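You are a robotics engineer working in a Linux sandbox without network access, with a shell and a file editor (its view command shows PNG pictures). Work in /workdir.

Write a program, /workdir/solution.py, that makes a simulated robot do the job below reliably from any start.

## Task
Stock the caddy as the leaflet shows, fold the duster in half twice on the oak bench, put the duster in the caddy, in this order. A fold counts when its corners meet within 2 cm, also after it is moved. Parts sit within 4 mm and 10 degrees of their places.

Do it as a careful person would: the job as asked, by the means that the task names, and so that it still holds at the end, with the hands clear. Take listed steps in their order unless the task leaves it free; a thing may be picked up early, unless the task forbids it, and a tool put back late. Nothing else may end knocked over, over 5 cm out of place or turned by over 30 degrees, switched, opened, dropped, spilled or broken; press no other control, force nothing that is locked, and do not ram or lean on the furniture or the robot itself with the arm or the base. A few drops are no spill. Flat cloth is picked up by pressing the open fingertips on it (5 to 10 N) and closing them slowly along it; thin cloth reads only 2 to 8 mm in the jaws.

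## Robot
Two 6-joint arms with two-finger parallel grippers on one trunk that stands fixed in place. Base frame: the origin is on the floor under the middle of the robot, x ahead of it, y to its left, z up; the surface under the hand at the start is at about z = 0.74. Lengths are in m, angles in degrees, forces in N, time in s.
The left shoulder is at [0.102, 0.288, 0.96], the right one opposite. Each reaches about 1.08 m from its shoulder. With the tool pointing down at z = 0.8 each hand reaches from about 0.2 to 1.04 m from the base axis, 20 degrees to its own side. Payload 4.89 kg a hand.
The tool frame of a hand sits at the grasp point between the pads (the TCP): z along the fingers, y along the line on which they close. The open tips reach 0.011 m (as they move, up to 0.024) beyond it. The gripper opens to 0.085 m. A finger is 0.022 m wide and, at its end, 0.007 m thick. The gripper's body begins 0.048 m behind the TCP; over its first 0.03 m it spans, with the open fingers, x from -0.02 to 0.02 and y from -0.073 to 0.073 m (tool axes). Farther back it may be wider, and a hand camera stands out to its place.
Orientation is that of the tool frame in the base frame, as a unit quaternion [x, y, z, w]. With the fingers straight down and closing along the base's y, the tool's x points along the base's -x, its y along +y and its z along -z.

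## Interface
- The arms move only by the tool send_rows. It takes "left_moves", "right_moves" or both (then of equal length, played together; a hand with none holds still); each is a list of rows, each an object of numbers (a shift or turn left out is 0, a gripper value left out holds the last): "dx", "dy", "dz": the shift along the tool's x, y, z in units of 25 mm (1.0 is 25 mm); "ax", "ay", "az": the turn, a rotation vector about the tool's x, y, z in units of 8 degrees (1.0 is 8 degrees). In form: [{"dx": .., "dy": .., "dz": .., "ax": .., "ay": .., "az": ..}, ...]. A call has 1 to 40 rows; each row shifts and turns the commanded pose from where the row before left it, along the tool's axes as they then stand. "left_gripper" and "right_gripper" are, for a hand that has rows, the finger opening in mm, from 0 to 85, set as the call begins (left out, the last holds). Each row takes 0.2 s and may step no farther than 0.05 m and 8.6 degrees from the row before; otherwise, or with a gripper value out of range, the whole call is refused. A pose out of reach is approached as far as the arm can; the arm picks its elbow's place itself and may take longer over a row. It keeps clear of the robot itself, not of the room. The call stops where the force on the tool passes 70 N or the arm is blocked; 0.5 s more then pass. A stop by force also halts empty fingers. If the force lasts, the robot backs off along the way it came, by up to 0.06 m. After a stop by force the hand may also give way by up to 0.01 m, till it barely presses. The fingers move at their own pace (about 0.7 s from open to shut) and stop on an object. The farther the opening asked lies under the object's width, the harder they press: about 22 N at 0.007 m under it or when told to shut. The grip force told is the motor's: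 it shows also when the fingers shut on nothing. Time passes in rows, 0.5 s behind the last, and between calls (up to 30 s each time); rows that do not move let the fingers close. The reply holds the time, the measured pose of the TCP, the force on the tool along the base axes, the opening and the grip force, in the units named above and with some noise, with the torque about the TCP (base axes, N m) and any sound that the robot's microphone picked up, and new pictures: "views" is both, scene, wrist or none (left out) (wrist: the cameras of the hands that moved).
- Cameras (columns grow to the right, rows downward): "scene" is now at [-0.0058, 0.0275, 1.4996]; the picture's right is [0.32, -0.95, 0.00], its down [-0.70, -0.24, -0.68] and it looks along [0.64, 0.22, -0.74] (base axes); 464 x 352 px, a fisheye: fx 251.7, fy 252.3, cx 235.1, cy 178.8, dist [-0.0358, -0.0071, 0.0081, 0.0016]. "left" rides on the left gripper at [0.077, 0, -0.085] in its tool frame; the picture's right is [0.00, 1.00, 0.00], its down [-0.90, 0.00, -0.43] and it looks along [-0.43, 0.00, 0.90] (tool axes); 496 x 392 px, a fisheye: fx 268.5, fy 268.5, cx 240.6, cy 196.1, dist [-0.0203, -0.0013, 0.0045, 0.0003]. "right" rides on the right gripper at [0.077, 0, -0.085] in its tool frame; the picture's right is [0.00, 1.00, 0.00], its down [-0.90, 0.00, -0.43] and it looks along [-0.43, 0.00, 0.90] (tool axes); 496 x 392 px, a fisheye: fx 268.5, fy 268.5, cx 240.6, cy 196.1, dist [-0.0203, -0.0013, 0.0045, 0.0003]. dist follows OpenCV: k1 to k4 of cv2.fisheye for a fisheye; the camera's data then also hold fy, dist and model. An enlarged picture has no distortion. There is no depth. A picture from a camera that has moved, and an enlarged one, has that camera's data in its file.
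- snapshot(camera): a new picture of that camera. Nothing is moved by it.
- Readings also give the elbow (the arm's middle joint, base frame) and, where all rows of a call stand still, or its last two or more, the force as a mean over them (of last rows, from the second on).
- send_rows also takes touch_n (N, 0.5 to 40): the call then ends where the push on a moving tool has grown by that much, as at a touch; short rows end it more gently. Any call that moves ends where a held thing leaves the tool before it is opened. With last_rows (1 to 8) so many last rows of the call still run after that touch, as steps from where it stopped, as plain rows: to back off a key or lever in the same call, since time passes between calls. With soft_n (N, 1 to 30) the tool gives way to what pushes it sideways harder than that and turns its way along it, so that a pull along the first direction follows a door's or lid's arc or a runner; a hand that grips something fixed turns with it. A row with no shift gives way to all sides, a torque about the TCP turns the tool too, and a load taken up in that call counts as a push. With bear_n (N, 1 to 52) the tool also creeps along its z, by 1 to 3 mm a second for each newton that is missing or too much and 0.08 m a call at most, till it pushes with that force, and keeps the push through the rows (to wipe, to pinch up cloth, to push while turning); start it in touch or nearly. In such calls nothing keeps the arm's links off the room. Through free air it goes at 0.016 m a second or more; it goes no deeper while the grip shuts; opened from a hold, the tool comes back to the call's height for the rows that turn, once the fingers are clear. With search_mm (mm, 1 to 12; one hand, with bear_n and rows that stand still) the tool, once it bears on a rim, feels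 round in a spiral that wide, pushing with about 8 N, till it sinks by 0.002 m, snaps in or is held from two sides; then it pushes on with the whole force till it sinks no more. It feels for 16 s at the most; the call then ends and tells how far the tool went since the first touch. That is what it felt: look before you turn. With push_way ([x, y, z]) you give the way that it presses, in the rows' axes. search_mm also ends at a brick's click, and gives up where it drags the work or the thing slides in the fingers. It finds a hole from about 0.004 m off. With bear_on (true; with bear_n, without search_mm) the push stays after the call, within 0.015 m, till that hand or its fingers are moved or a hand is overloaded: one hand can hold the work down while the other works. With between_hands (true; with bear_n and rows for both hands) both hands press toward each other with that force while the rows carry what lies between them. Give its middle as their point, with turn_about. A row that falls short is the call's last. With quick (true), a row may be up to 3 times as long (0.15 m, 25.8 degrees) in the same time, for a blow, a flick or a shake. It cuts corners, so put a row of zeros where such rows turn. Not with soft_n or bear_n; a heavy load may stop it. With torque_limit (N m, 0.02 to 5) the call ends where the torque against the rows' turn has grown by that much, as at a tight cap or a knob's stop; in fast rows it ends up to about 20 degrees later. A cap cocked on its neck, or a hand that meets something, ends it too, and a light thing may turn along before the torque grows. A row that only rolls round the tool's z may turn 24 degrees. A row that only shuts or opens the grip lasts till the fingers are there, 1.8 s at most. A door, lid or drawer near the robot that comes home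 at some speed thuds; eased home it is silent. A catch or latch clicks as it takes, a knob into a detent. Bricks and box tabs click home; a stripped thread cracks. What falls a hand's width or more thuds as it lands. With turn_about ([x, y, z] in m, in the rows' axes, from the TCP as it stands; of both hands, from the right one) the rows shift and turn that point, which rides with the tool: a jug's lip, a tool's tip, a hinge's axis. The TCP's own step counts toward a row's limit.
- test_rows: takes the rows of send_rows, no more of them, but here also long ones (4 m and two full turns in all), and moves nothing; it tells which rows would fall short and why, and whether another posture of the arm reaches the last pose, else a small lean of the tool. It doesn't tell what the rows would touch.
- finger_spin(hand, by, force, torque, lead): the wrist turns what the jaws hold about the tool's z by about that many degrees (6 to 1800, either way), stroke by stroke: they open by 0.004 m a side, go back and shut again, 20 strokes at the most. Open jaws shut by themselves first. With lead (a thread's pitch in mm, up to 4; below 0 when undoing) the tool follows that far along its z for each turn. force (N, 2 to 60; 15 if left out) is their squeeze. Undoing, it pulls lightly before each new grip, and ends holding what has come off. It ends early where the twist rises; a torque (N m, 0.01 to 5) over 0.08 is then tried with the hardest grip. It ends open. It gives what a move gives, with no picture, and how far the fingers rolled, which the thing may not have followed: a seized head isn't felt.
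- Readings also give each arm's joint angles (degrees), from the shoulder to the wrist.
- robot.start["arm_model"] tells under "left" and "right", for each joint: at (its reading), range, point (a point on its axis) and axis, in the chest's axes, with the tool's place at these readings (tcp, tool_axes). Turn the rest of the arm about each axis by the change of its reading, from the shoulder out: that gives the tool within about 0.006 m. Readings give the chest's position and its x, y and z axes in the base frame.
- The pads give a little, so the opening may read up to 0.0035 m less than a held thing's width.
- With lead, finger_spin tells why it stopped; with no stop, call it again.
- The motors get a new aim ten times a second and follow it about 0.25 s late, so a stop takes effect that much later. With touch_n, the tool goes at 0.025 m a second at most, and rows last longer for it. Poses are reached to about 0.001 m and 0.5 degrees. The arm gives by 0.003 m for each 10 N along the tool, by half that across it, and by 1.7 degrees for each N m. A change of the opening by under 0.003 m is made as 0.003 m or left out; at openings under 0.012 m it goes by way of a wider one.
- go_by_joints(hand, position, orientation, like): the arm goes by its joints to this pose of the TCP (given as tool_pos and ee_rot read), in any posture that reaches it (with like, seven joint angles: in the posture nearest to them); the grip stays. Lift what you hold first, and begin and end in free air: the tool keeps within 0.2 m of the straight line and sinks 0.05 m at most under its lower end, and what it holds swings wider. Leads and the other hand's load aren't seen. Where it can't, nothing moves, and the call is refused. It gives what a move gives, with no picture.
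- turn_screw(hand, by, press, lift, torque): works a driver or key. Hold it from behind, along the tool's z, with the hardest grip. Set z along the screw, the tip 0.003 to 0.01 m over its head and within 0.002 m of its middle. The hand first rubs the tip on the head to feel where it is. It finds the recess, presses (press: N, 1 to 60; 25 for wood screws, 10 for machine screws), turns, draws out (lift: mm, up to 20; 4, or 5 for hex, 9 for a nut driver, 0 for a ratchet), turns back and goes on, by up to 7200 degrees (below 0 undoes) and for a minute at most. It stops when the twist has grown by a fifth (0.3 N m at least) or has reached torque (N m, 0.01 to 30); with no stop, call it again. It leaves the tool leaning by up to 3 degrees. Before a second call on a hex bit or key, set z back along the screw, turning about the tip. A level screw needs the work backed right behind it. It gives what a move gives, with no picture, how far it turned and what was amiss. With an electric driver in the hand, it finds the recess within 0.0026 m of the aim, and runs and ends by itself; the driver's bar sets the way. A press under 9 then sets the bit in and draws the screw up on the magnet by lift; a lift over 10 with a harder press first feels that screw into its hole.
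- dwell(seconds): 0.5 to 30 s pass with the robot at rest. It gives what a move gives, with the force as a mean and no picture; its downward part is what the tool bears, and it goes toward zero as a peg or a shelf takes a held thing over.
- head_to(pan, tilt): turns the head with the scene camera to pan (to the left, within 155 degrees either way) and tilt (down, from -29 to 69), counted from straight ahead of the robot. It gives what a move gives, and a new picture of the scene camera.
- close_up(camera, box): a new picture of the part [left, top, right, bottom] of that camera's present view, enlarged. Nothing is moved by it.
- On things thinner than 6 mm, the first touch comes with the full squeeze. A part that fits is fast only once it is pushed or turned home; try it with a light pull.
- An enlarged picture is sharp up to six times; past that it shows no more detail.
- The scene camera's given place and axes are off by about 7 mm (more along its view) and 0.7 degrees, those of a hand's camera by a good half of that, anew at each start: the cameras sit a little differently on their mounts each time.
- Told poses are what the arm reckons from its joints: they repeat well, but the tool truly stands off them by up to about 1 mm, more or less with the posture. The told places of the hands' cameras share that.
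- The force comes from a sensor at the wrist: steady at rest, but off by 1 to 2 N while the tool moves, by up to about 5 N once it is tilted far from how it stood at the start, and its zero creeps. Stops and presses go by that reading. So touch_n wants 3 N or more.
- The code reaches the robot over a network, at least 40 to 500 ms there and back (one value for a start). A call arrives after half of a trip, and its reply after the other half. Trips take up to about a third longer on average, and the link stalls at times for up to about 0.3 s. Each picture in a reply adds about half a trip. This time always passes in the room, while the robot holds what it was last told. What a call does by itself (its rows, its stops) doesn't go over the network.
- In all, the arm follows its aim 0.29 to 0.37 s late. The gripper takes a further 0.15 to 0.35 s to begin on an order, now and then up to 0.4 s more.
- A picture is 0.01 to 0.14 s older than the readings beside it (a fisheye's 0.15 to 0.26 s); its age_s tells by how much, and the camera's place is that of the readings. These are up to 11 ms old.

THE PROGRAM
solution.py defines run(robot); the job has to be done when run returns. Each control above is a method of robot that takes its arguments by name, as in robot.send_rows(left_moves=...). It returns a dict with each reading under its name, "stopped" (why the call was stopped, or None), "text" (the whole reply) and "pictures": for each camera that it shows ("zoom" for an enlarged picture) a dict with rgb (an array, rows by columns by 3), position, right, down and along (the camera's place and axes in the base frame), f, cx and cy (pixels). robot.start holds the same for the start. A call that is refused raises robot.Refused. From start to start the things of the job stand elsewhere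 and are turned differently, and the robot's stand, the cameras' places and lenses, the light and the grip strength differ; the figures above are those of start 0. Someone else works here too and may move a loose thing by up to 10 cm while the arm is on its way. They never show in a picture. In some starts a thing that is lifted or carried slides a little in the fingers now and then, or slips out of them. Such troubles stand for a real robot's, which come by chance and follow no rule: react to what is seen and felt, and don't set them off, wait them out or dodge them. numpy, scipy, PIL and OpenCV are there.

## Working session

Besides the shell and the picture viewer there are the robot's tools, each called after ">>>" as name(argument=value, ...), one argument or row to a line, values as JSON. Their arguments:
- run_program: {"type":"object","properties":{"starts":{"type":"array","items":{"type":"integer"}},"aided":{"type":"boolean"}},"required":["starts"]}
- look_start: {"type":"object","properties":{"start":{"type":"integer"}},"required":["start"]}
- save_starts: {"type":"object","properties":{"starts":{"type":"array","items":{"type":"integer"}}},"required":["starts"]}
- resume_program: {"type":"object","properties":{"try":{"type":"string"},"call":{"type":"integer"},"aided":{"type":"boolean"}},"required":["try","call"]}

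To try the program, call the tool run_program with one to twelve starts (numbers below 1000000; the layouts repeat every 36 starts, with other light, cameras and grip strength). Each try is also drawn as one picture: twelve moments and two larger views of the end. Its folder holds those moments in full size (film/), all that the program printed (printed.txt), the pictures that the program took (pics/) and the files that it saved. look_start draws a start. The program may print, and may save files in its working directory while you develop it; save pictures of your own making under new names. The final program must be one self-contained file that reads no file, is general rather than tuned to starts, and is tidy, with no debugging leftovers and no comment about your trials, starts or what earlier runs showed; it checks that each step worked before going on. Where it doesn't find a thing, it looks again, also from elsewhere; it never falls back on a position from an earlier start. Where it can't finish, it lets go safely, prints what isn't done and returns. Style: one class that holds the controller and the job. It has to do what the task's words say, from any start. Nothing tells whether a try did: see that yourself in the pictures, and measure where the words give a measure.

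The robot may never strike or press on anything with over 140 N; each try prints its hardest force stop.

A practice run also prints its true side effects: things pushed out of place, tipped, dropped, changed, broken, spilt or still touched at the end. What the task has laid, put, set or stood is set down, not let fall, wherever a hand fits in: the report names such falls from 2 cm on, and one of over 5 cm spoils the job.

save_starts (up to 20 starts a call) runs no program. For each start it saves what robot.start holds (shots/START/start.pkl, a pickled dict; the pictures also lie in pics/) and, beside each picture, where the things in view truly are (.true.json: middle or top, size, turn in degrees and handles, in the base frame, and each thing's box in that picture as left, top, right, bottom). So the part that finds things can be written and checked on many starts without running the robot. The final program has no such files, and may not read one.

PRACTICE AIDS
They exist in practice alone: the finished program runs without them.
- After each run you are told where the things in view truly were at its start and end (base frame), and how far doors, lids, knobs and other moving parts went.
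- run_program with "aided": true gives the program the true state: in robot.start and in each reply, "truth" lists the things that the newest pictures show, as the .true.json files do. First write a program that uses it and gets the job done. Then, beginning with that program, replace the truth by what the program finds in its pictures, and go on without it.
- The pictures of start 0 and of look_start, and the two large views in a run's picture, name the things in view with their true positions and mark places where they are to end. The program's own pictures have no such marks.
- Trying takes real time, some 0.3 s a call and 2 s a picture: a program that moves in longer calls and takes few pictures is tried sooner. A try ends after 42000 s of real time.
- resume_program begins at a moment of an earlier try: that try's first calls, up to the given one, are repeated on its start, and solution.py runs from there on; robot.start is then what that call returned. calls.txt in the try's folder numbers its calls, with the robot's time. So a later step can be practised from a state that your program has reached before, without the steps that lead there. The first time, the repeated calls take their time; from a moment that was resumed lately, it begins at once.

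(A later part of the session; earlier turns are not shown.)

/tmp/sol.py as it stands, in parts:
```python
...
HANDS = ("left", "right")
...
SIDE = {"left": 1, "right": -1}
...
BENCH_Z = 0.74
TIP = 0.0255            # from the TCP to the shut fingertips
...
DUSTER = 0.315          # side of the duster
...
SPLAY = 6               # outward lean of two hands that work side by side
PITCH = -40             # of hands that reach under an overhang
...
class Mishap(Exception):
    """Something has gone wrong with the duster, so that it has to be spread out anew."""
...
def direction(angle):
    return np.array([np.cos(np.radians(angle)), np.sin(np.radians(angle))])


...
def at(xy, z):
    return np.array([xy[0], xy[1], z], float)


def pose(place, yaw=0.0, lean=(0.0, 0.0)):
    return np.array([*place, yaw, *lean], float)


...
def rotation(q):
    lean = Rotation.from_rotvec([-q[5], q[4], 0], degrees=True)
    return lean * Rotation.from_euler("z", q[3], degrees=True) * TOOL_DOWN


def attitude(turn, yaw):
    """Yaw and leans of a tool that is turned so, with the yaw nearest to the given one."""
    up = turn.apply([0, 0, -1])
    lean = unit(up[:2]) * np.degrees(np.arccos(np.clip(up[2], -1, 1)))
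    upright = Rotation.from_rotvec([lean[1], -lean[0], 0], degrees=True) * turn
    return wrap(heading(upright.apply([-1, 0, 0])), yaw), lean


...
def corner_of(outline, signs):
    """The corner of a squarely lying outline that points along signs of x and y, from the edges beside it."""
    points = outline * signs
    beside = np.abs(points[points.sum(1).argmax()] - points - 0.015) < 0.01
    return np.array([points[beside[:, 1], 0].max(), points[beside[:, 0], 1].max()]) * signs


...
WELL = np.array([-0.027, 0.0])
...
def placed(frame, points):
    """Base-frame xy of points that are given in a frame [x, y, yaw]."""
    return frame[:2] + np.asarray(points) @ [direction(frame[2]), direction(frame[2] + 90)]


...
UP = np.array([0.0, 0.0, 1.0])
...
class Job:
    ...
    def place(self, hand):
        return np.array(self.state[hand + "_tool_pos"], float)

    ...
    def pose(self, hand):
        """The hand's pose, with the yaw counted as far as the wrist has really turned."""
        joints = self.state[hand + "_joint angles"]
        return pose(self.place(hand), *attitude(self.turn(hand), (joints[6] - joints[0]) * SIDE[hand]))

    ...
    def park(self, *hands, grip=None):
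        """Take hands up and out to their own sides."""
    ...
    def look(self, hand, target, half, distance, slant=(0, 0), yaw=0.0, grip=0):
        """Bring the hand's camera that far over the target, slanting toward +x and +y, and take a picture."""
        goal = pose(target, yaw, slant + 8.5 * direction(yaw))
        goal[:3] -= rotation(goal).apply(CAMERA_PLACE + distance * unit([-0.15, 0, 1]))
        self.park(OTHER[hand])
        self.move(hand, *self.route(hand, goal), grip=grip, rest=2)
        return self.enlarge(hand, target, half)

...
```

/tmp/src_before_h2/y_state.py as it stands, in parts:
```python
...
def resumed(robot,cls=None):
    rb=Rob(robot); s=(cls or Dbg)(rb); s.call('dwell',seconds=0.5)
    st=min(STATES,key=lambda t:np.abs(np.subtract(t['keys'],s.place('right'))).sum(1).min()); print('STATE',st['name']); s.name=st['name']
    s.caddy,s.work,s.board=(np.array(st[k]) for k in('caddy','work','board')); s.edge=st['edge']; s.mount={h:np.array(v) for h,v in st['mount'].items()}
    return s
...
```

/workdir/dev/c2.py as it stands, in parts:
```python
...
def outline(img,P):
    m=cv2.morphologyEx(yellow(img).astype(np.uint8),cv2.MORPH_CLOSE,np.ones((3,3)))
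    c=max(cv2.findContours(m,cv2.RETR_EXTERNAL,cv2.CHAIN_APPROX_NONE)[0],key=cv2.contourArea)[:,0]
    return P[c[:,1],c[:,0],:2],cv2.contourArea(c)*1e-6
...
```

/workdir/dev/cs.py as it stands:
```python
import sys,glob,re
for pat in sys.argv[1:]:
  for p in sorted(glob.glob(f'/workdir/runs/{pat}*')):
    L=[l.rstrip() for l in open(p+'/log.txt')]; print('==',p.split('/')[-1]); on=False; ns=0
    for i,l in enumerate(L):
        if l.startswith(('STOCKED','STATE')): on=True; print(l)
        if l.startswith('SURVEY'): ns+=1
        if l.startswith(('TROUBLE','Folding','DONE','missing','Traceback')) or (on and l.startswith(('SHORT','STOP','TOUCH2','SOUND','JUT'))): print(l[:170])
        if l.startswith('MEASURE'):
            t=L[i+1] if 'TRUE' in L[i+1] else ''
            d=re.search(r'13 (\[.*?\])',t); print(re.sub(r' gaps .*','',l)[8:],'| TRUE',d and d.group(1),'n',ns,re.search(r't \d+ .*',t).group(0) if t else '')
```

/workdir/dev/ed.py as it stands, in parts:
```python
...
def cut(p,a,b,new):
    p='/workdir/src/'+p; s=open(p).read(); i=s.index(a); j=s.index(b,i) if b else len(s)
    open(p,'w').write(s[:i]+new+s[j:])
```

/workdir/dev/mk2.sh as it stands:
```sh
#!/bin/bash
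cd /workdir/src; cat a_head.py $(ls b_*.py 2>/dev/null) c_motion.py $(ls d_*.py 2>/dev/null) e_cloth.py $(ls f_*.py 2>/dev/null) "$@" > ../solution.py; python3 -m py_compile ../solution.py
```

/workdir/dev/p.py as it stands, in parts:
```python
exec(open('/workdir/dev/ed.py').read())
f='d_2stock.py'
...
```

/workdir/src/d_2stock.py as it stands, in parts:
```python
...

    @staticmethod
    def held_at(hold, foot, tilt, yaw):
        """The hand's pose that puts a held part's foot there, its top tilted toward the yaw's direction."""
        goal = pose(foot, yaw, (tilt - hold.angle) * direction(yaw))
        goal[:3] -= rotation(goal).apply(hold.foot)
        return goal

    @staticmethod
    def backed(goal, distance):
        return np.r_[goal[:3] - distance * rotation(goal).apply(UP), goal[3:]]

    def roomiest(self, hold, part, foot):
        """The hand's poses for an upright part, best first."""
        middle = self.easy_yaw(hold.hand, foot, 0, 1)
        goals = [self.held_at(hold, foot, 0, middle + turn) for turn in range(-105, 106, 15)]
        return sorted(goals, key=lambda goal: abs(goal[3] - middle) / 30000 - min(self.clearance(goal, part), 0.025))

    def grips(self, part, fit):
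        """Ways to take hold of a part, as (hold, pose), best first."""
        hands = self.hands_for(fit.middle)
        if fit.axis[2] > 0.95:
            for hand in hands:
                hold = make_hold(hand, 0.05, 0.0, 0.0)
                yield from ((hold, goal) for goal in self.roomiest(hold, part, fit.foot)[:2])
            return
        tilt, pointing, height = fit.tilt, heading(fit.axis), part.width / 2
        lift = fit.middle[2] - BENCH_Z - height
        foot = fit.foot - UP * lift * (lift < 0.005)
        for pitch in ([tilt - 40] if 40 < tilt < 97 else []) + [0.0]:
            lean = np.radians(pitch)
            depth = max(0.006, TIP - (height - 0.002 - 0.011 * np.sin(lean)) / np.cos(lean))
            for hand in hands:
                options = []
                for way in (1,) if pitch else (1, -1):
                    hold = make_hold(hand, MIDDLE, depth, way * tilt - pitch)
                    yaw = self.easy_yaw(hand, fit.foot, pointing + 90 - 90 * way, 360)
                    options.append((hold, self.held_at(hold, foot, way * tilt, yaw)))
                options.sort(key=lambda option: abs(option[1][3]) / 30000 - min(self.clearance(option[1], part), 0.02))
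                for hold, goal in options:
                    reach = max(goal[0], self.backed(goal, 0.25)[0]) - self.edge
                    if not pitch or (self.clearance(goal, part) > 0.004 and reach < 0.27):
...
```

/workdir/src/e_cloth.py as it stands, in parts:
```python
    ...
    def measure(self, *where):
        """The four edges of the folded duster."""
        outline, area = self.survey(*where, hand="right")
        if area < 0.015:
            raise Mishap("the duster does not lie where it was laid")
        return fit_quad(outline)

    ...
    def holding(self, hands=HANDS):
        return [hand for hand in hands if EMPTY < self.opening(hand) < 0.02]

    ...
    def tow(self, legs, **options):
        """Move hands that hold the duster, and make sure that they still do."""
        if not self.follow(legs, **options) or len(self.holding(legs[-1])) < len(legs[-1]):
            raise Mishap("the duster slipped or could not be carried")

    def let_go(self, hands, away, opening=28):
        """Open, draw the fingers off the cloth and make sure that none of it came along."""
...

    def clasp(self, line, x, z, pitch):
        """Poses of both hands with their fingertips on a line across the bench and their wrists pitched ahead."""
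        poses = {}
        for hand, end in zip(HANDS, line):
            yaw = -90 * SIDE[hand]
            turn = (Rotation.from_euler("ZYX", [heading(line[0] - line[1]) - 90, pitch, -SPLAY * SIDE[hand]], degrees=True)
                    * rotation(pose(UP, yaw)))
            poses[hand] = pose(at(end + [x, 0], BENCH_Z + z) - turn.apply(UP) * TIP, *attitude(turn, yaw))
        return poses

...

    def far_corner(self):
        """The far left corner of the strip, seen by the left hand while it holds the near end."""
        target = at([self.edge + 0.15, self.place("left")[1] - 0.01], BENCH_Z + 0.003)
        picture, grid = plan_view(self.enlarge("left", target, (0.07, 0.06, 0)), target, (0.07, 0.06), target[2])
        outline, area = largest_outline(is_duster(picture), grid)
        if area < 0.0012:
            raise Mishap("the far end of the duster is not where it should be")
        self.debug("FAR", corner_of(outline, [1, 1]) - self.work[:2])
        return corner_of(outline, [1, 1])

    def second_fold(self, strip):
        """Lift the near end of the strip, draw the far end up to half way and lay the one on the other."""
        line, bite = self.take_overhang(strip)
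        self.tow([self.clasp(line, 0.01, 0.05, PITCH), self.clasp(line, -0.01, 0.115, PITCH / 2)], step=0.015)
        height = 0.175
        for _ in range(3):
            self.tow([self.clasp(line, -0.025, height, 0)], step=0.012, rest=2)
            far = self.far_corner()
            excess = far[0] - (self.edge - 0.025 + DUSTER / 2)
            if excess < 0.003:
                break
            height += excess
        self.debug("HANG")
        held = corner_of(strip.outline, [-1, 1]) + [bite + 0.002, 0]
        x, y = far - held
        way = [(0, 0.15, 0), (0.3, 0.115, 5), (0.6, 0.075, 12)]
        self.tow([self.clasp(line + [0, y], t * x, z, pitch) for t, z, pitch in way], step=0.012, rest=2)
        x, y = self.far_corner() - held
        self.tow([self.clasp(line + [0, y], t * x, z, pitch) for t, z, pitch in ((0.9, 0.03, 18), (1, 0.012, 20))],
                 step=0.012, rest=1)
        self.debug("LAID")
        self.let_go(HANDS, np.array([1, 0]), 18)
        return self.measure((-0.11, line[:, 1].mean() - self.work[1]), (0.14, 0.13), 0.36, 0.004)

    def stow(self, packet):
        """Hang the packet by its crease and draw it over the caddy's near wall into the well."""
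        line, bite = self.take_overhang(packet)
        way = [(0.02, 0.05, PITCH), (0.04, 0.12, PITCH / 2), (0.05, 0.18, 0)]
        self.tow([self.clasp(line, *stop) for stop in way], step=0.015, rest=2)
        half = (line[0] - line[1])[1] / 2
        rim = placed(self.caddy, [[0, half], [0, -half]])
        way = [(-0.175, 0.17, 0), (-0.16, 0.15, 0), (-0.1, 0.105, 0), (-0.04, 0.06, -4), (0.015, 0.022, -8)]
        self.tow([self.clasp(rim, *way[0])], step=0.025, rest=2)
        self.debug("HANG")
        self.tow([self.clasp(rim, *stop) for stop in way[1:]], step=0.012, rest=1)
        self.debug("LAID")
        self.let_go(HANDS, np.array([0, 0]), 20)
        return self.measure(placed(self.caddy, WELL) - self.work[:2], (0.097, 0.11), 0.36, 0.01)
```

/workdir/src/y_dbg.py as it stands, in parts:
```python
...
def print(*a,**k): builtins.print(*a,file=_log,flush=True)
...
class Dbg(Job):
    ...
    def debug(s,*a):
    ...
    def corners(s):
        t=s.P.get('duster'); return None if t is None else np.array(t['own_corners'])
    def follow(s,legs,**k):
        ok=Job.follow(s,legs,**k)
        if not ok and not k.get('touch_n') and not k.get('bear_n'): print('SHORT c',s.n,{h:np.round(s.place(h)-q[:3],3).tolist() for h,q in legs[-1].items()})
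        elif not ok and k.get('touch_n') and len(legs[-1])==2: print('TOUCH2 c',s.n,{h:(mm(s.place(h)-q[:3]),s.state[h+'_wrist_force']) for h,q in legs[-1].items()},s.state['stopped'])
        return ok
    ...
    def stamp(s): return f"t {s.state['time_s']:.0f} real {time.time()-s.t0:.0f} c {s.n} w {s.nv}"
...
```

View /tmp/a.png

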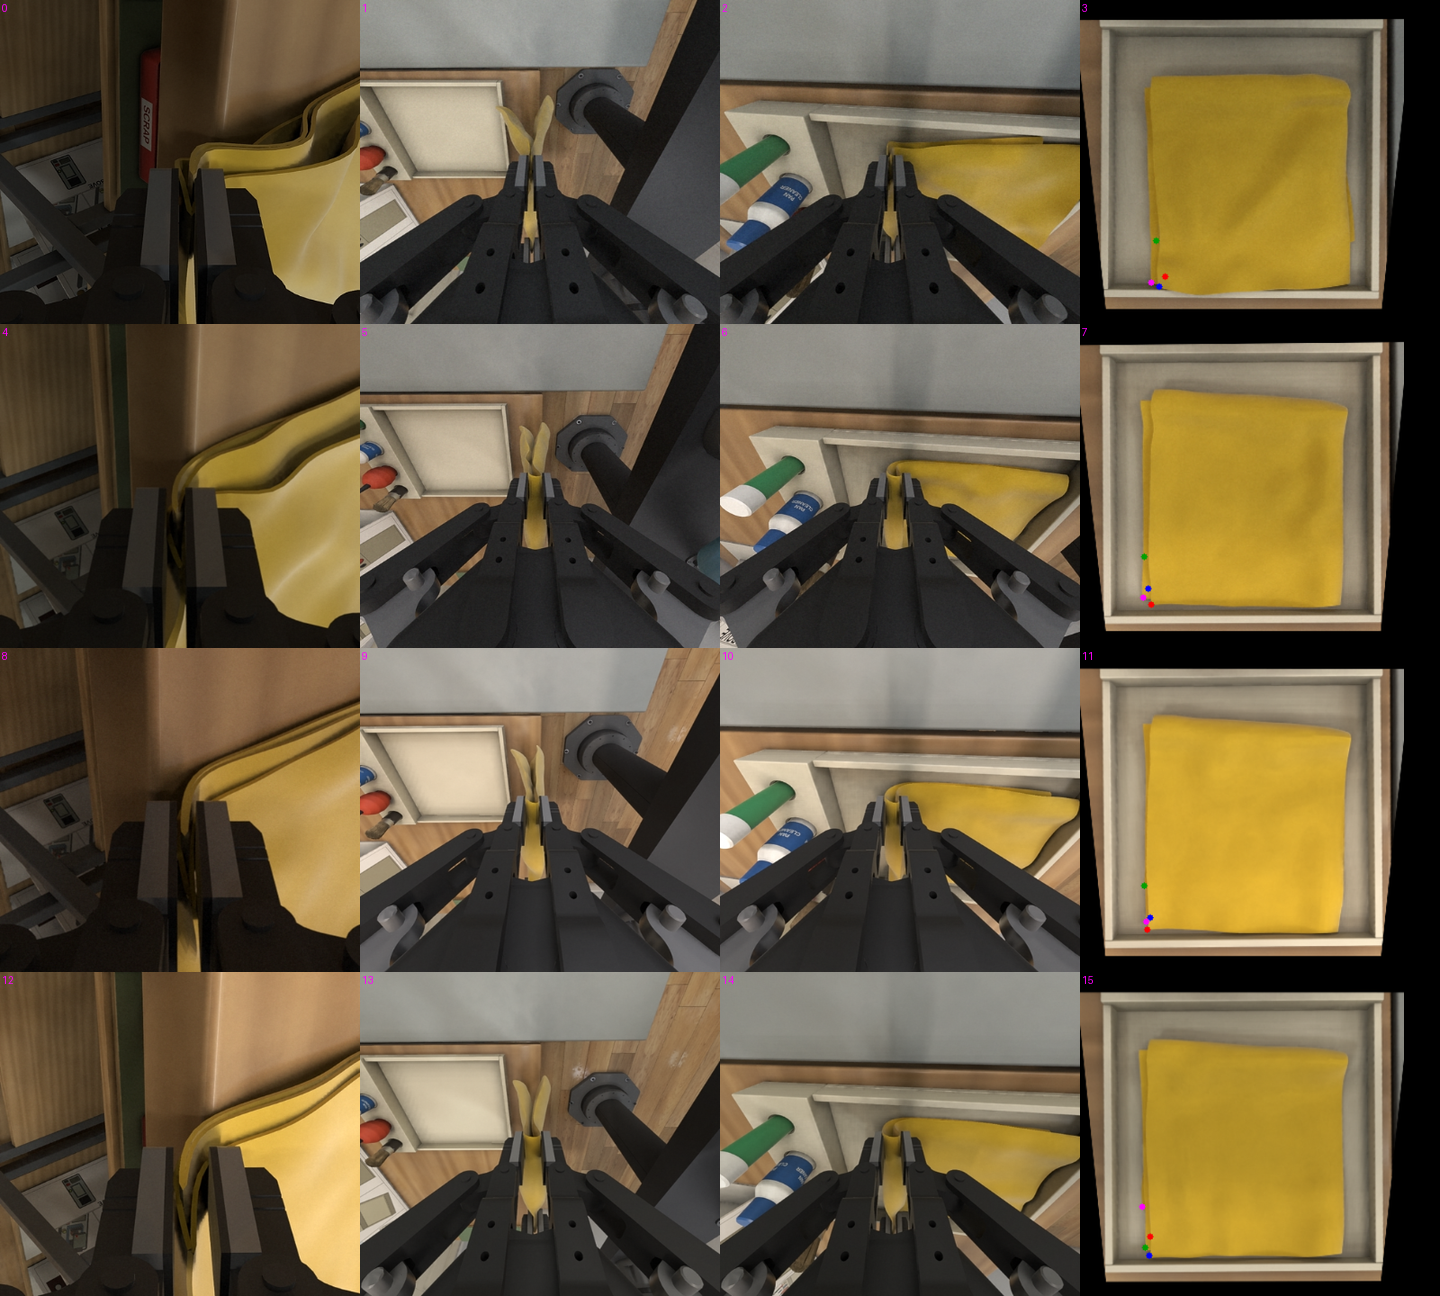

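```bash
cd /workdir
cat > /tmp/e.py <<'E'
exec(open('/workdir/dev/ed.py').read())
cut('e_cloth.py','    def clasp','    def far_corner','''    @staticmethod
    def clasp(grips, x, z, pitch, slew=0.0):
        """Poses with the fingertips at grips, {hand: xy}, but x ahead and z up, and with the wrists pitched ahead."""
        poses = {}
        for hand, spot in grips.items():
            side = SIDE[hand] * (len(grips) - 1)
            yaw = 90 if side < 0 else -90
            turn = Rotation.from_euler("ZYX", [slew, pitch, -SPLAY * side], degrees=True) * rotation(pose(UP, yaw))
            tips = at(spot + x * direction(slew), BENCH_Z + z)
            poses[hand] = pose(tips - turn.apply(UP) * TIP, *attitude(turn, yaw + slew))
        return poses

    def take_overhang(self, grips):
        """Take an edge that juts over the bench's front by its faces; gives how deep it is in the jaws."""
        jut = self.edge - max(spot[0] for spot in grips.values())
        bite = min(0.019, (jut - 0.004) / np.sin(np.radians(-PITCH)))
        self.debug("JUT", [round(self.edge - spot[0], 4) for spot in grips.values()], bite)
        if not 0.011 < jut < 0.04:
            raise Mishap("the duster does not jut over the bench's edge as it should")

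        def under(rise, opening, back=0.0, down=0.0):
            """Poses with the lower pads under the edge when that has been bent up by so many degrees."""
            x, z = jut * direction(180 - rise) + [jut - back, -down] + bite * direction(-PITCH - 90)
            x = min(x, jut - 0.004) if z < 0.003 else x
            jaw = opening / 2000 * direction(-PITCH) + opening ** 2 / 1e6 * direction(-PITCH - 90)
            return self.clasp(grips, x + jaw[0], z + jaw[1], PITCH)

        self.park(*HANDS)
        wide = self.clasp({hand: spot + [0, 0.12 * SIDE[hand]] for hand, spot in grips.items()}, 0.02, 0.2, 0)
        way = [wide, self.clasp(grips, 0.01, 0.1, PITCH / 2), under(0, 68, 0.025), under(-40, 68, 0.025, 0.005)]
        if not (self.follow(way, grip=68) and self.follow([under(-40, 68, 0, 0.005)], step=0.006, touch_n=6)):
            raise Mishap("the hands did not get under the duster")
        self.debug("JAWS")
        self.follow([under(rise, 68) for rise in range(-40, 61, 20)], step=0.005)
        self.debug("JAWS")
        for opening in (51, 34, 17, 0):
            self.follow([under(60, opening, 0, -0.002)], step=0.005, grip=opening, rest=1)
        self.debug("JAWS")
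        if len(self.holding(grips)) < len(grips):
            raise Mishap("the edge of the duster was not caught")
        return bite

''')
cut('e_cloth.py','    def second_fold','','''    def second_fold(self, strip):
        """Lift the near end of the strip, draw the far end up to half way and lay the one on the other."""
        near = corner_of(strip.outline, [-1, 1])
        grips = {"left": near - [0, 0.014], "right": corner_of(strip.outline, [-1, -1]) + [0, 0.017]}
        bite = self.take_overhang(grips)
        self.tow([self.clasp(grips, 0.01, 0.05, PITCH), self.clasp(grips, -0.01, 0.115, PITCH / 2)], step=0.015)
        height = 0.175
        for _ in range(3):
            self.tow([self.clasp(grips, -0.025, height, 0)], step=0.012, rest=2)
            far = self.far_corner()
            excess = far[0] - (self.edge - 0.028 + DUSTER / 2)
            if excess < 0.003:
                break
            height += excess
        self.debug("HANG")
        for way in ((0, 0.15, 0), (0.3, 0.115, 5), (0.6, 0.075, 12)), ((0.9, 0.03, 18), (1, 0.012, 20)):
            x, y = self.far_corner() - near - [bite, 0]
            above = {hand: spot + [0, y] for hand, spot in grips.items()}
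            self.tow([self.clasp(above, share * x, z, pitch) for share, z, pitch in way], step=0.012, rest=2)
        self.debug("LAID")
        self.let_go(HANDS, np.array([1, 0]), 18)
        return self.measure((-0.11, near[1] - DUSTER / 4 - self.work[1]), (0.14, 0.13), 0.36, 0.004)

    def stow(self, packet):
        """Hang the packet by the middle of its crease and draw it over the caddy's left wall into the well."""
        middle = packet.corners[:2].mean(0)
        beside = packet.outline[np.abs(packet.outline[:, 1] - middle[1]) < 0.012]
        grip = {"right": np.array([beside[:, 0].min(), middle[1]])}
        self.take_overhang(grip)
        way = [(0.02, 0.05, PITCH), (0.045, 0.12, PITCH / 2), (0.07, 0.18, 0)]
        self.tow([self.clasp(grip, *stop) for stop in way], step=0.015, rest=2)
        self.debug("HANG")
        well, slew = {"right": placed(self.caddy, WELL)}, self.caddy[2] + 90
        way = [(0.15, 0.17, 0), (0.135, 0.15, 0), (0.075, 0.105, -8), (0.015, 0.06, -16), (-0.05, 0.02, -25)]
        self.tow([self.clasp(well, *way[0], slew)], step=0.008, rest=3)
        self.debug("HANG")
        self.tow([self.clasp(well, *stop, slew) for stop in way[1:]], step=0.012, rest=1)
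        self.debug("LAID")
        self.let_go(well, np.array([0, -1]), 20)
        return self.measure(well["right"] - self.work[:2], (0.097, 0.11), 0.36, 0.01)
''')
E
python /tmp/e.py; sed -n '/^def one/,/^def nv/p' dev/t4.py; grep -n "close_up" runs/045_start140/calls.txt | sed -n '168,172p'; python dev/mkres.py 045_ 028_start202
cat > src/z5.py <<'E'
def run(robot):
    s=resumed(robot); s.cap=s.state['time_s']+300
    try:
        packet=s.measure((-0.11, s.place('right')[1]-s.work[1]), (0.14, 0.13), 0.36, 0.004)
        s.stow(packet); print('DONE',s.stamp())
    except Exception: print(traceback.format_exc())
E
bash dev/mk2.sh y_dbg.py y_state.py z5.py
```

```text
def one(r,n):
    d=pickle.load(open(f'/workdir/runs/{r}/w{n:03d}.pkl','rb')); v=SimpleNamespace(**d['view']); v.rgb=cv2.imdecode(v.rgb,1); d['view']=v; d['file']=f'{r}/{n}'; return d
def plan(w,half=0.13,z=0.745,corners=True,grain=0.0008,centre=None):
    v=w['view']; c=w['target'] if centre is None else centre; pic,grid=m.plan_view(v,c,(half,half),z,grain); pic=pic.copy()
    if corners:
        for i,p in enumerate(w['truth']['duster']['own_corners']):
            p=np.array(p); q=v.place+(p-v.place)*(z-v.place[2])/(p[2]-v.place[2]); cv2.circle(pic,(int((c[1]+half-q[1])/grain),int((c[0]+half-q[0])/grain)),3,[(255,0,0),(0,160,0),(0,0,255),(255,0,255)][i],-1)
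    return pic
def nv(r): return len(glob.glob(f'/workdir/runs/{r}/w*.pkl'))
475:475 779.2 s close_up
476:476 779.6 s close_up
478:478 783.1 s close_up
479:479 783.5 s close_up
484:484 789.3 s close_up
```

```bash
cd /workdir && ls && wc -l src/* && cat src/z5.py
```

```text
__pycache__
dev
log.txt
pics
runs
shots
solution.py
src
start0
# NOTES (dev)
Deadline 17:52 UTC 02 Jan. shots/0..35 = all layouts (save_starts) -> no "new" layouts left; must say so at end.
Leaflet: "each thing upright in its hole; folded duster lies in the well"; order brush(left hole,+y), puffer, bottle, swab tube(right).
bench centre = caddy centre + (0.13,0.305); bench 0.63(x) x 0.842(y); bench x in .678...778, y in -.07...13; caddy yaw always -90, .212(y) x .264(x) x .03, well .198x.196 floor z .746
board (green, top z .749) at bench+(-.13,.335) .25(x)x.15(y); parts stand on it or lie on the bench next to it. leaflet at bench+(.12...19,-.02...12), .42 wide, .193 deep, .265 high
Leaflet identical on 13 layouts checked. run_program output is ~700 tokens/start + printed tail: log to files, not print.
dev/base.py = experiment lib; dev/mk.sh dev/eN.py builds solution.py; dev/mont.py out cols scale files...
Sim speed: ~1x real when cloth untouched, ~4x slower once cloth is touched. Pinch (open 45, touch, bear_n 7, close in steps) works; TCP z ~0.7654 closed, width .0024 on a corner.
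Hanging by corner: kite, flaps inward, adjacent corners near axis.
   182 src/a_head.py
    79 src/b_1caddy.py
   152 src/b_2parts.py
   148 src/c_motion.py
    66 src/d_1bearings.py
   331 src/d_2stock.py
   330 src/e_cloth.py
    23 src/f_job.py
    95 src/y_dbg.py
    19 src/y_state.py
     7 src/z1.py
    29 src/z2.py
     7 src/z3.py
    11 src/z4.py
     6 src/z5.py
    29 src/z6.py
    12 src/z7.py
  1526 total
def run(robot):
    s=resumed(robot); s.cap=s.state['time_s']+300
    try:
        packet=s.measure((-0.11, s.place('right')[1]-s.work[1]), (0.14, 0.13), 0.36, 0.004)
        s.stow(packet); print('DONE',s.stamp())
    except Exception: print(traceback.format_exc())
```

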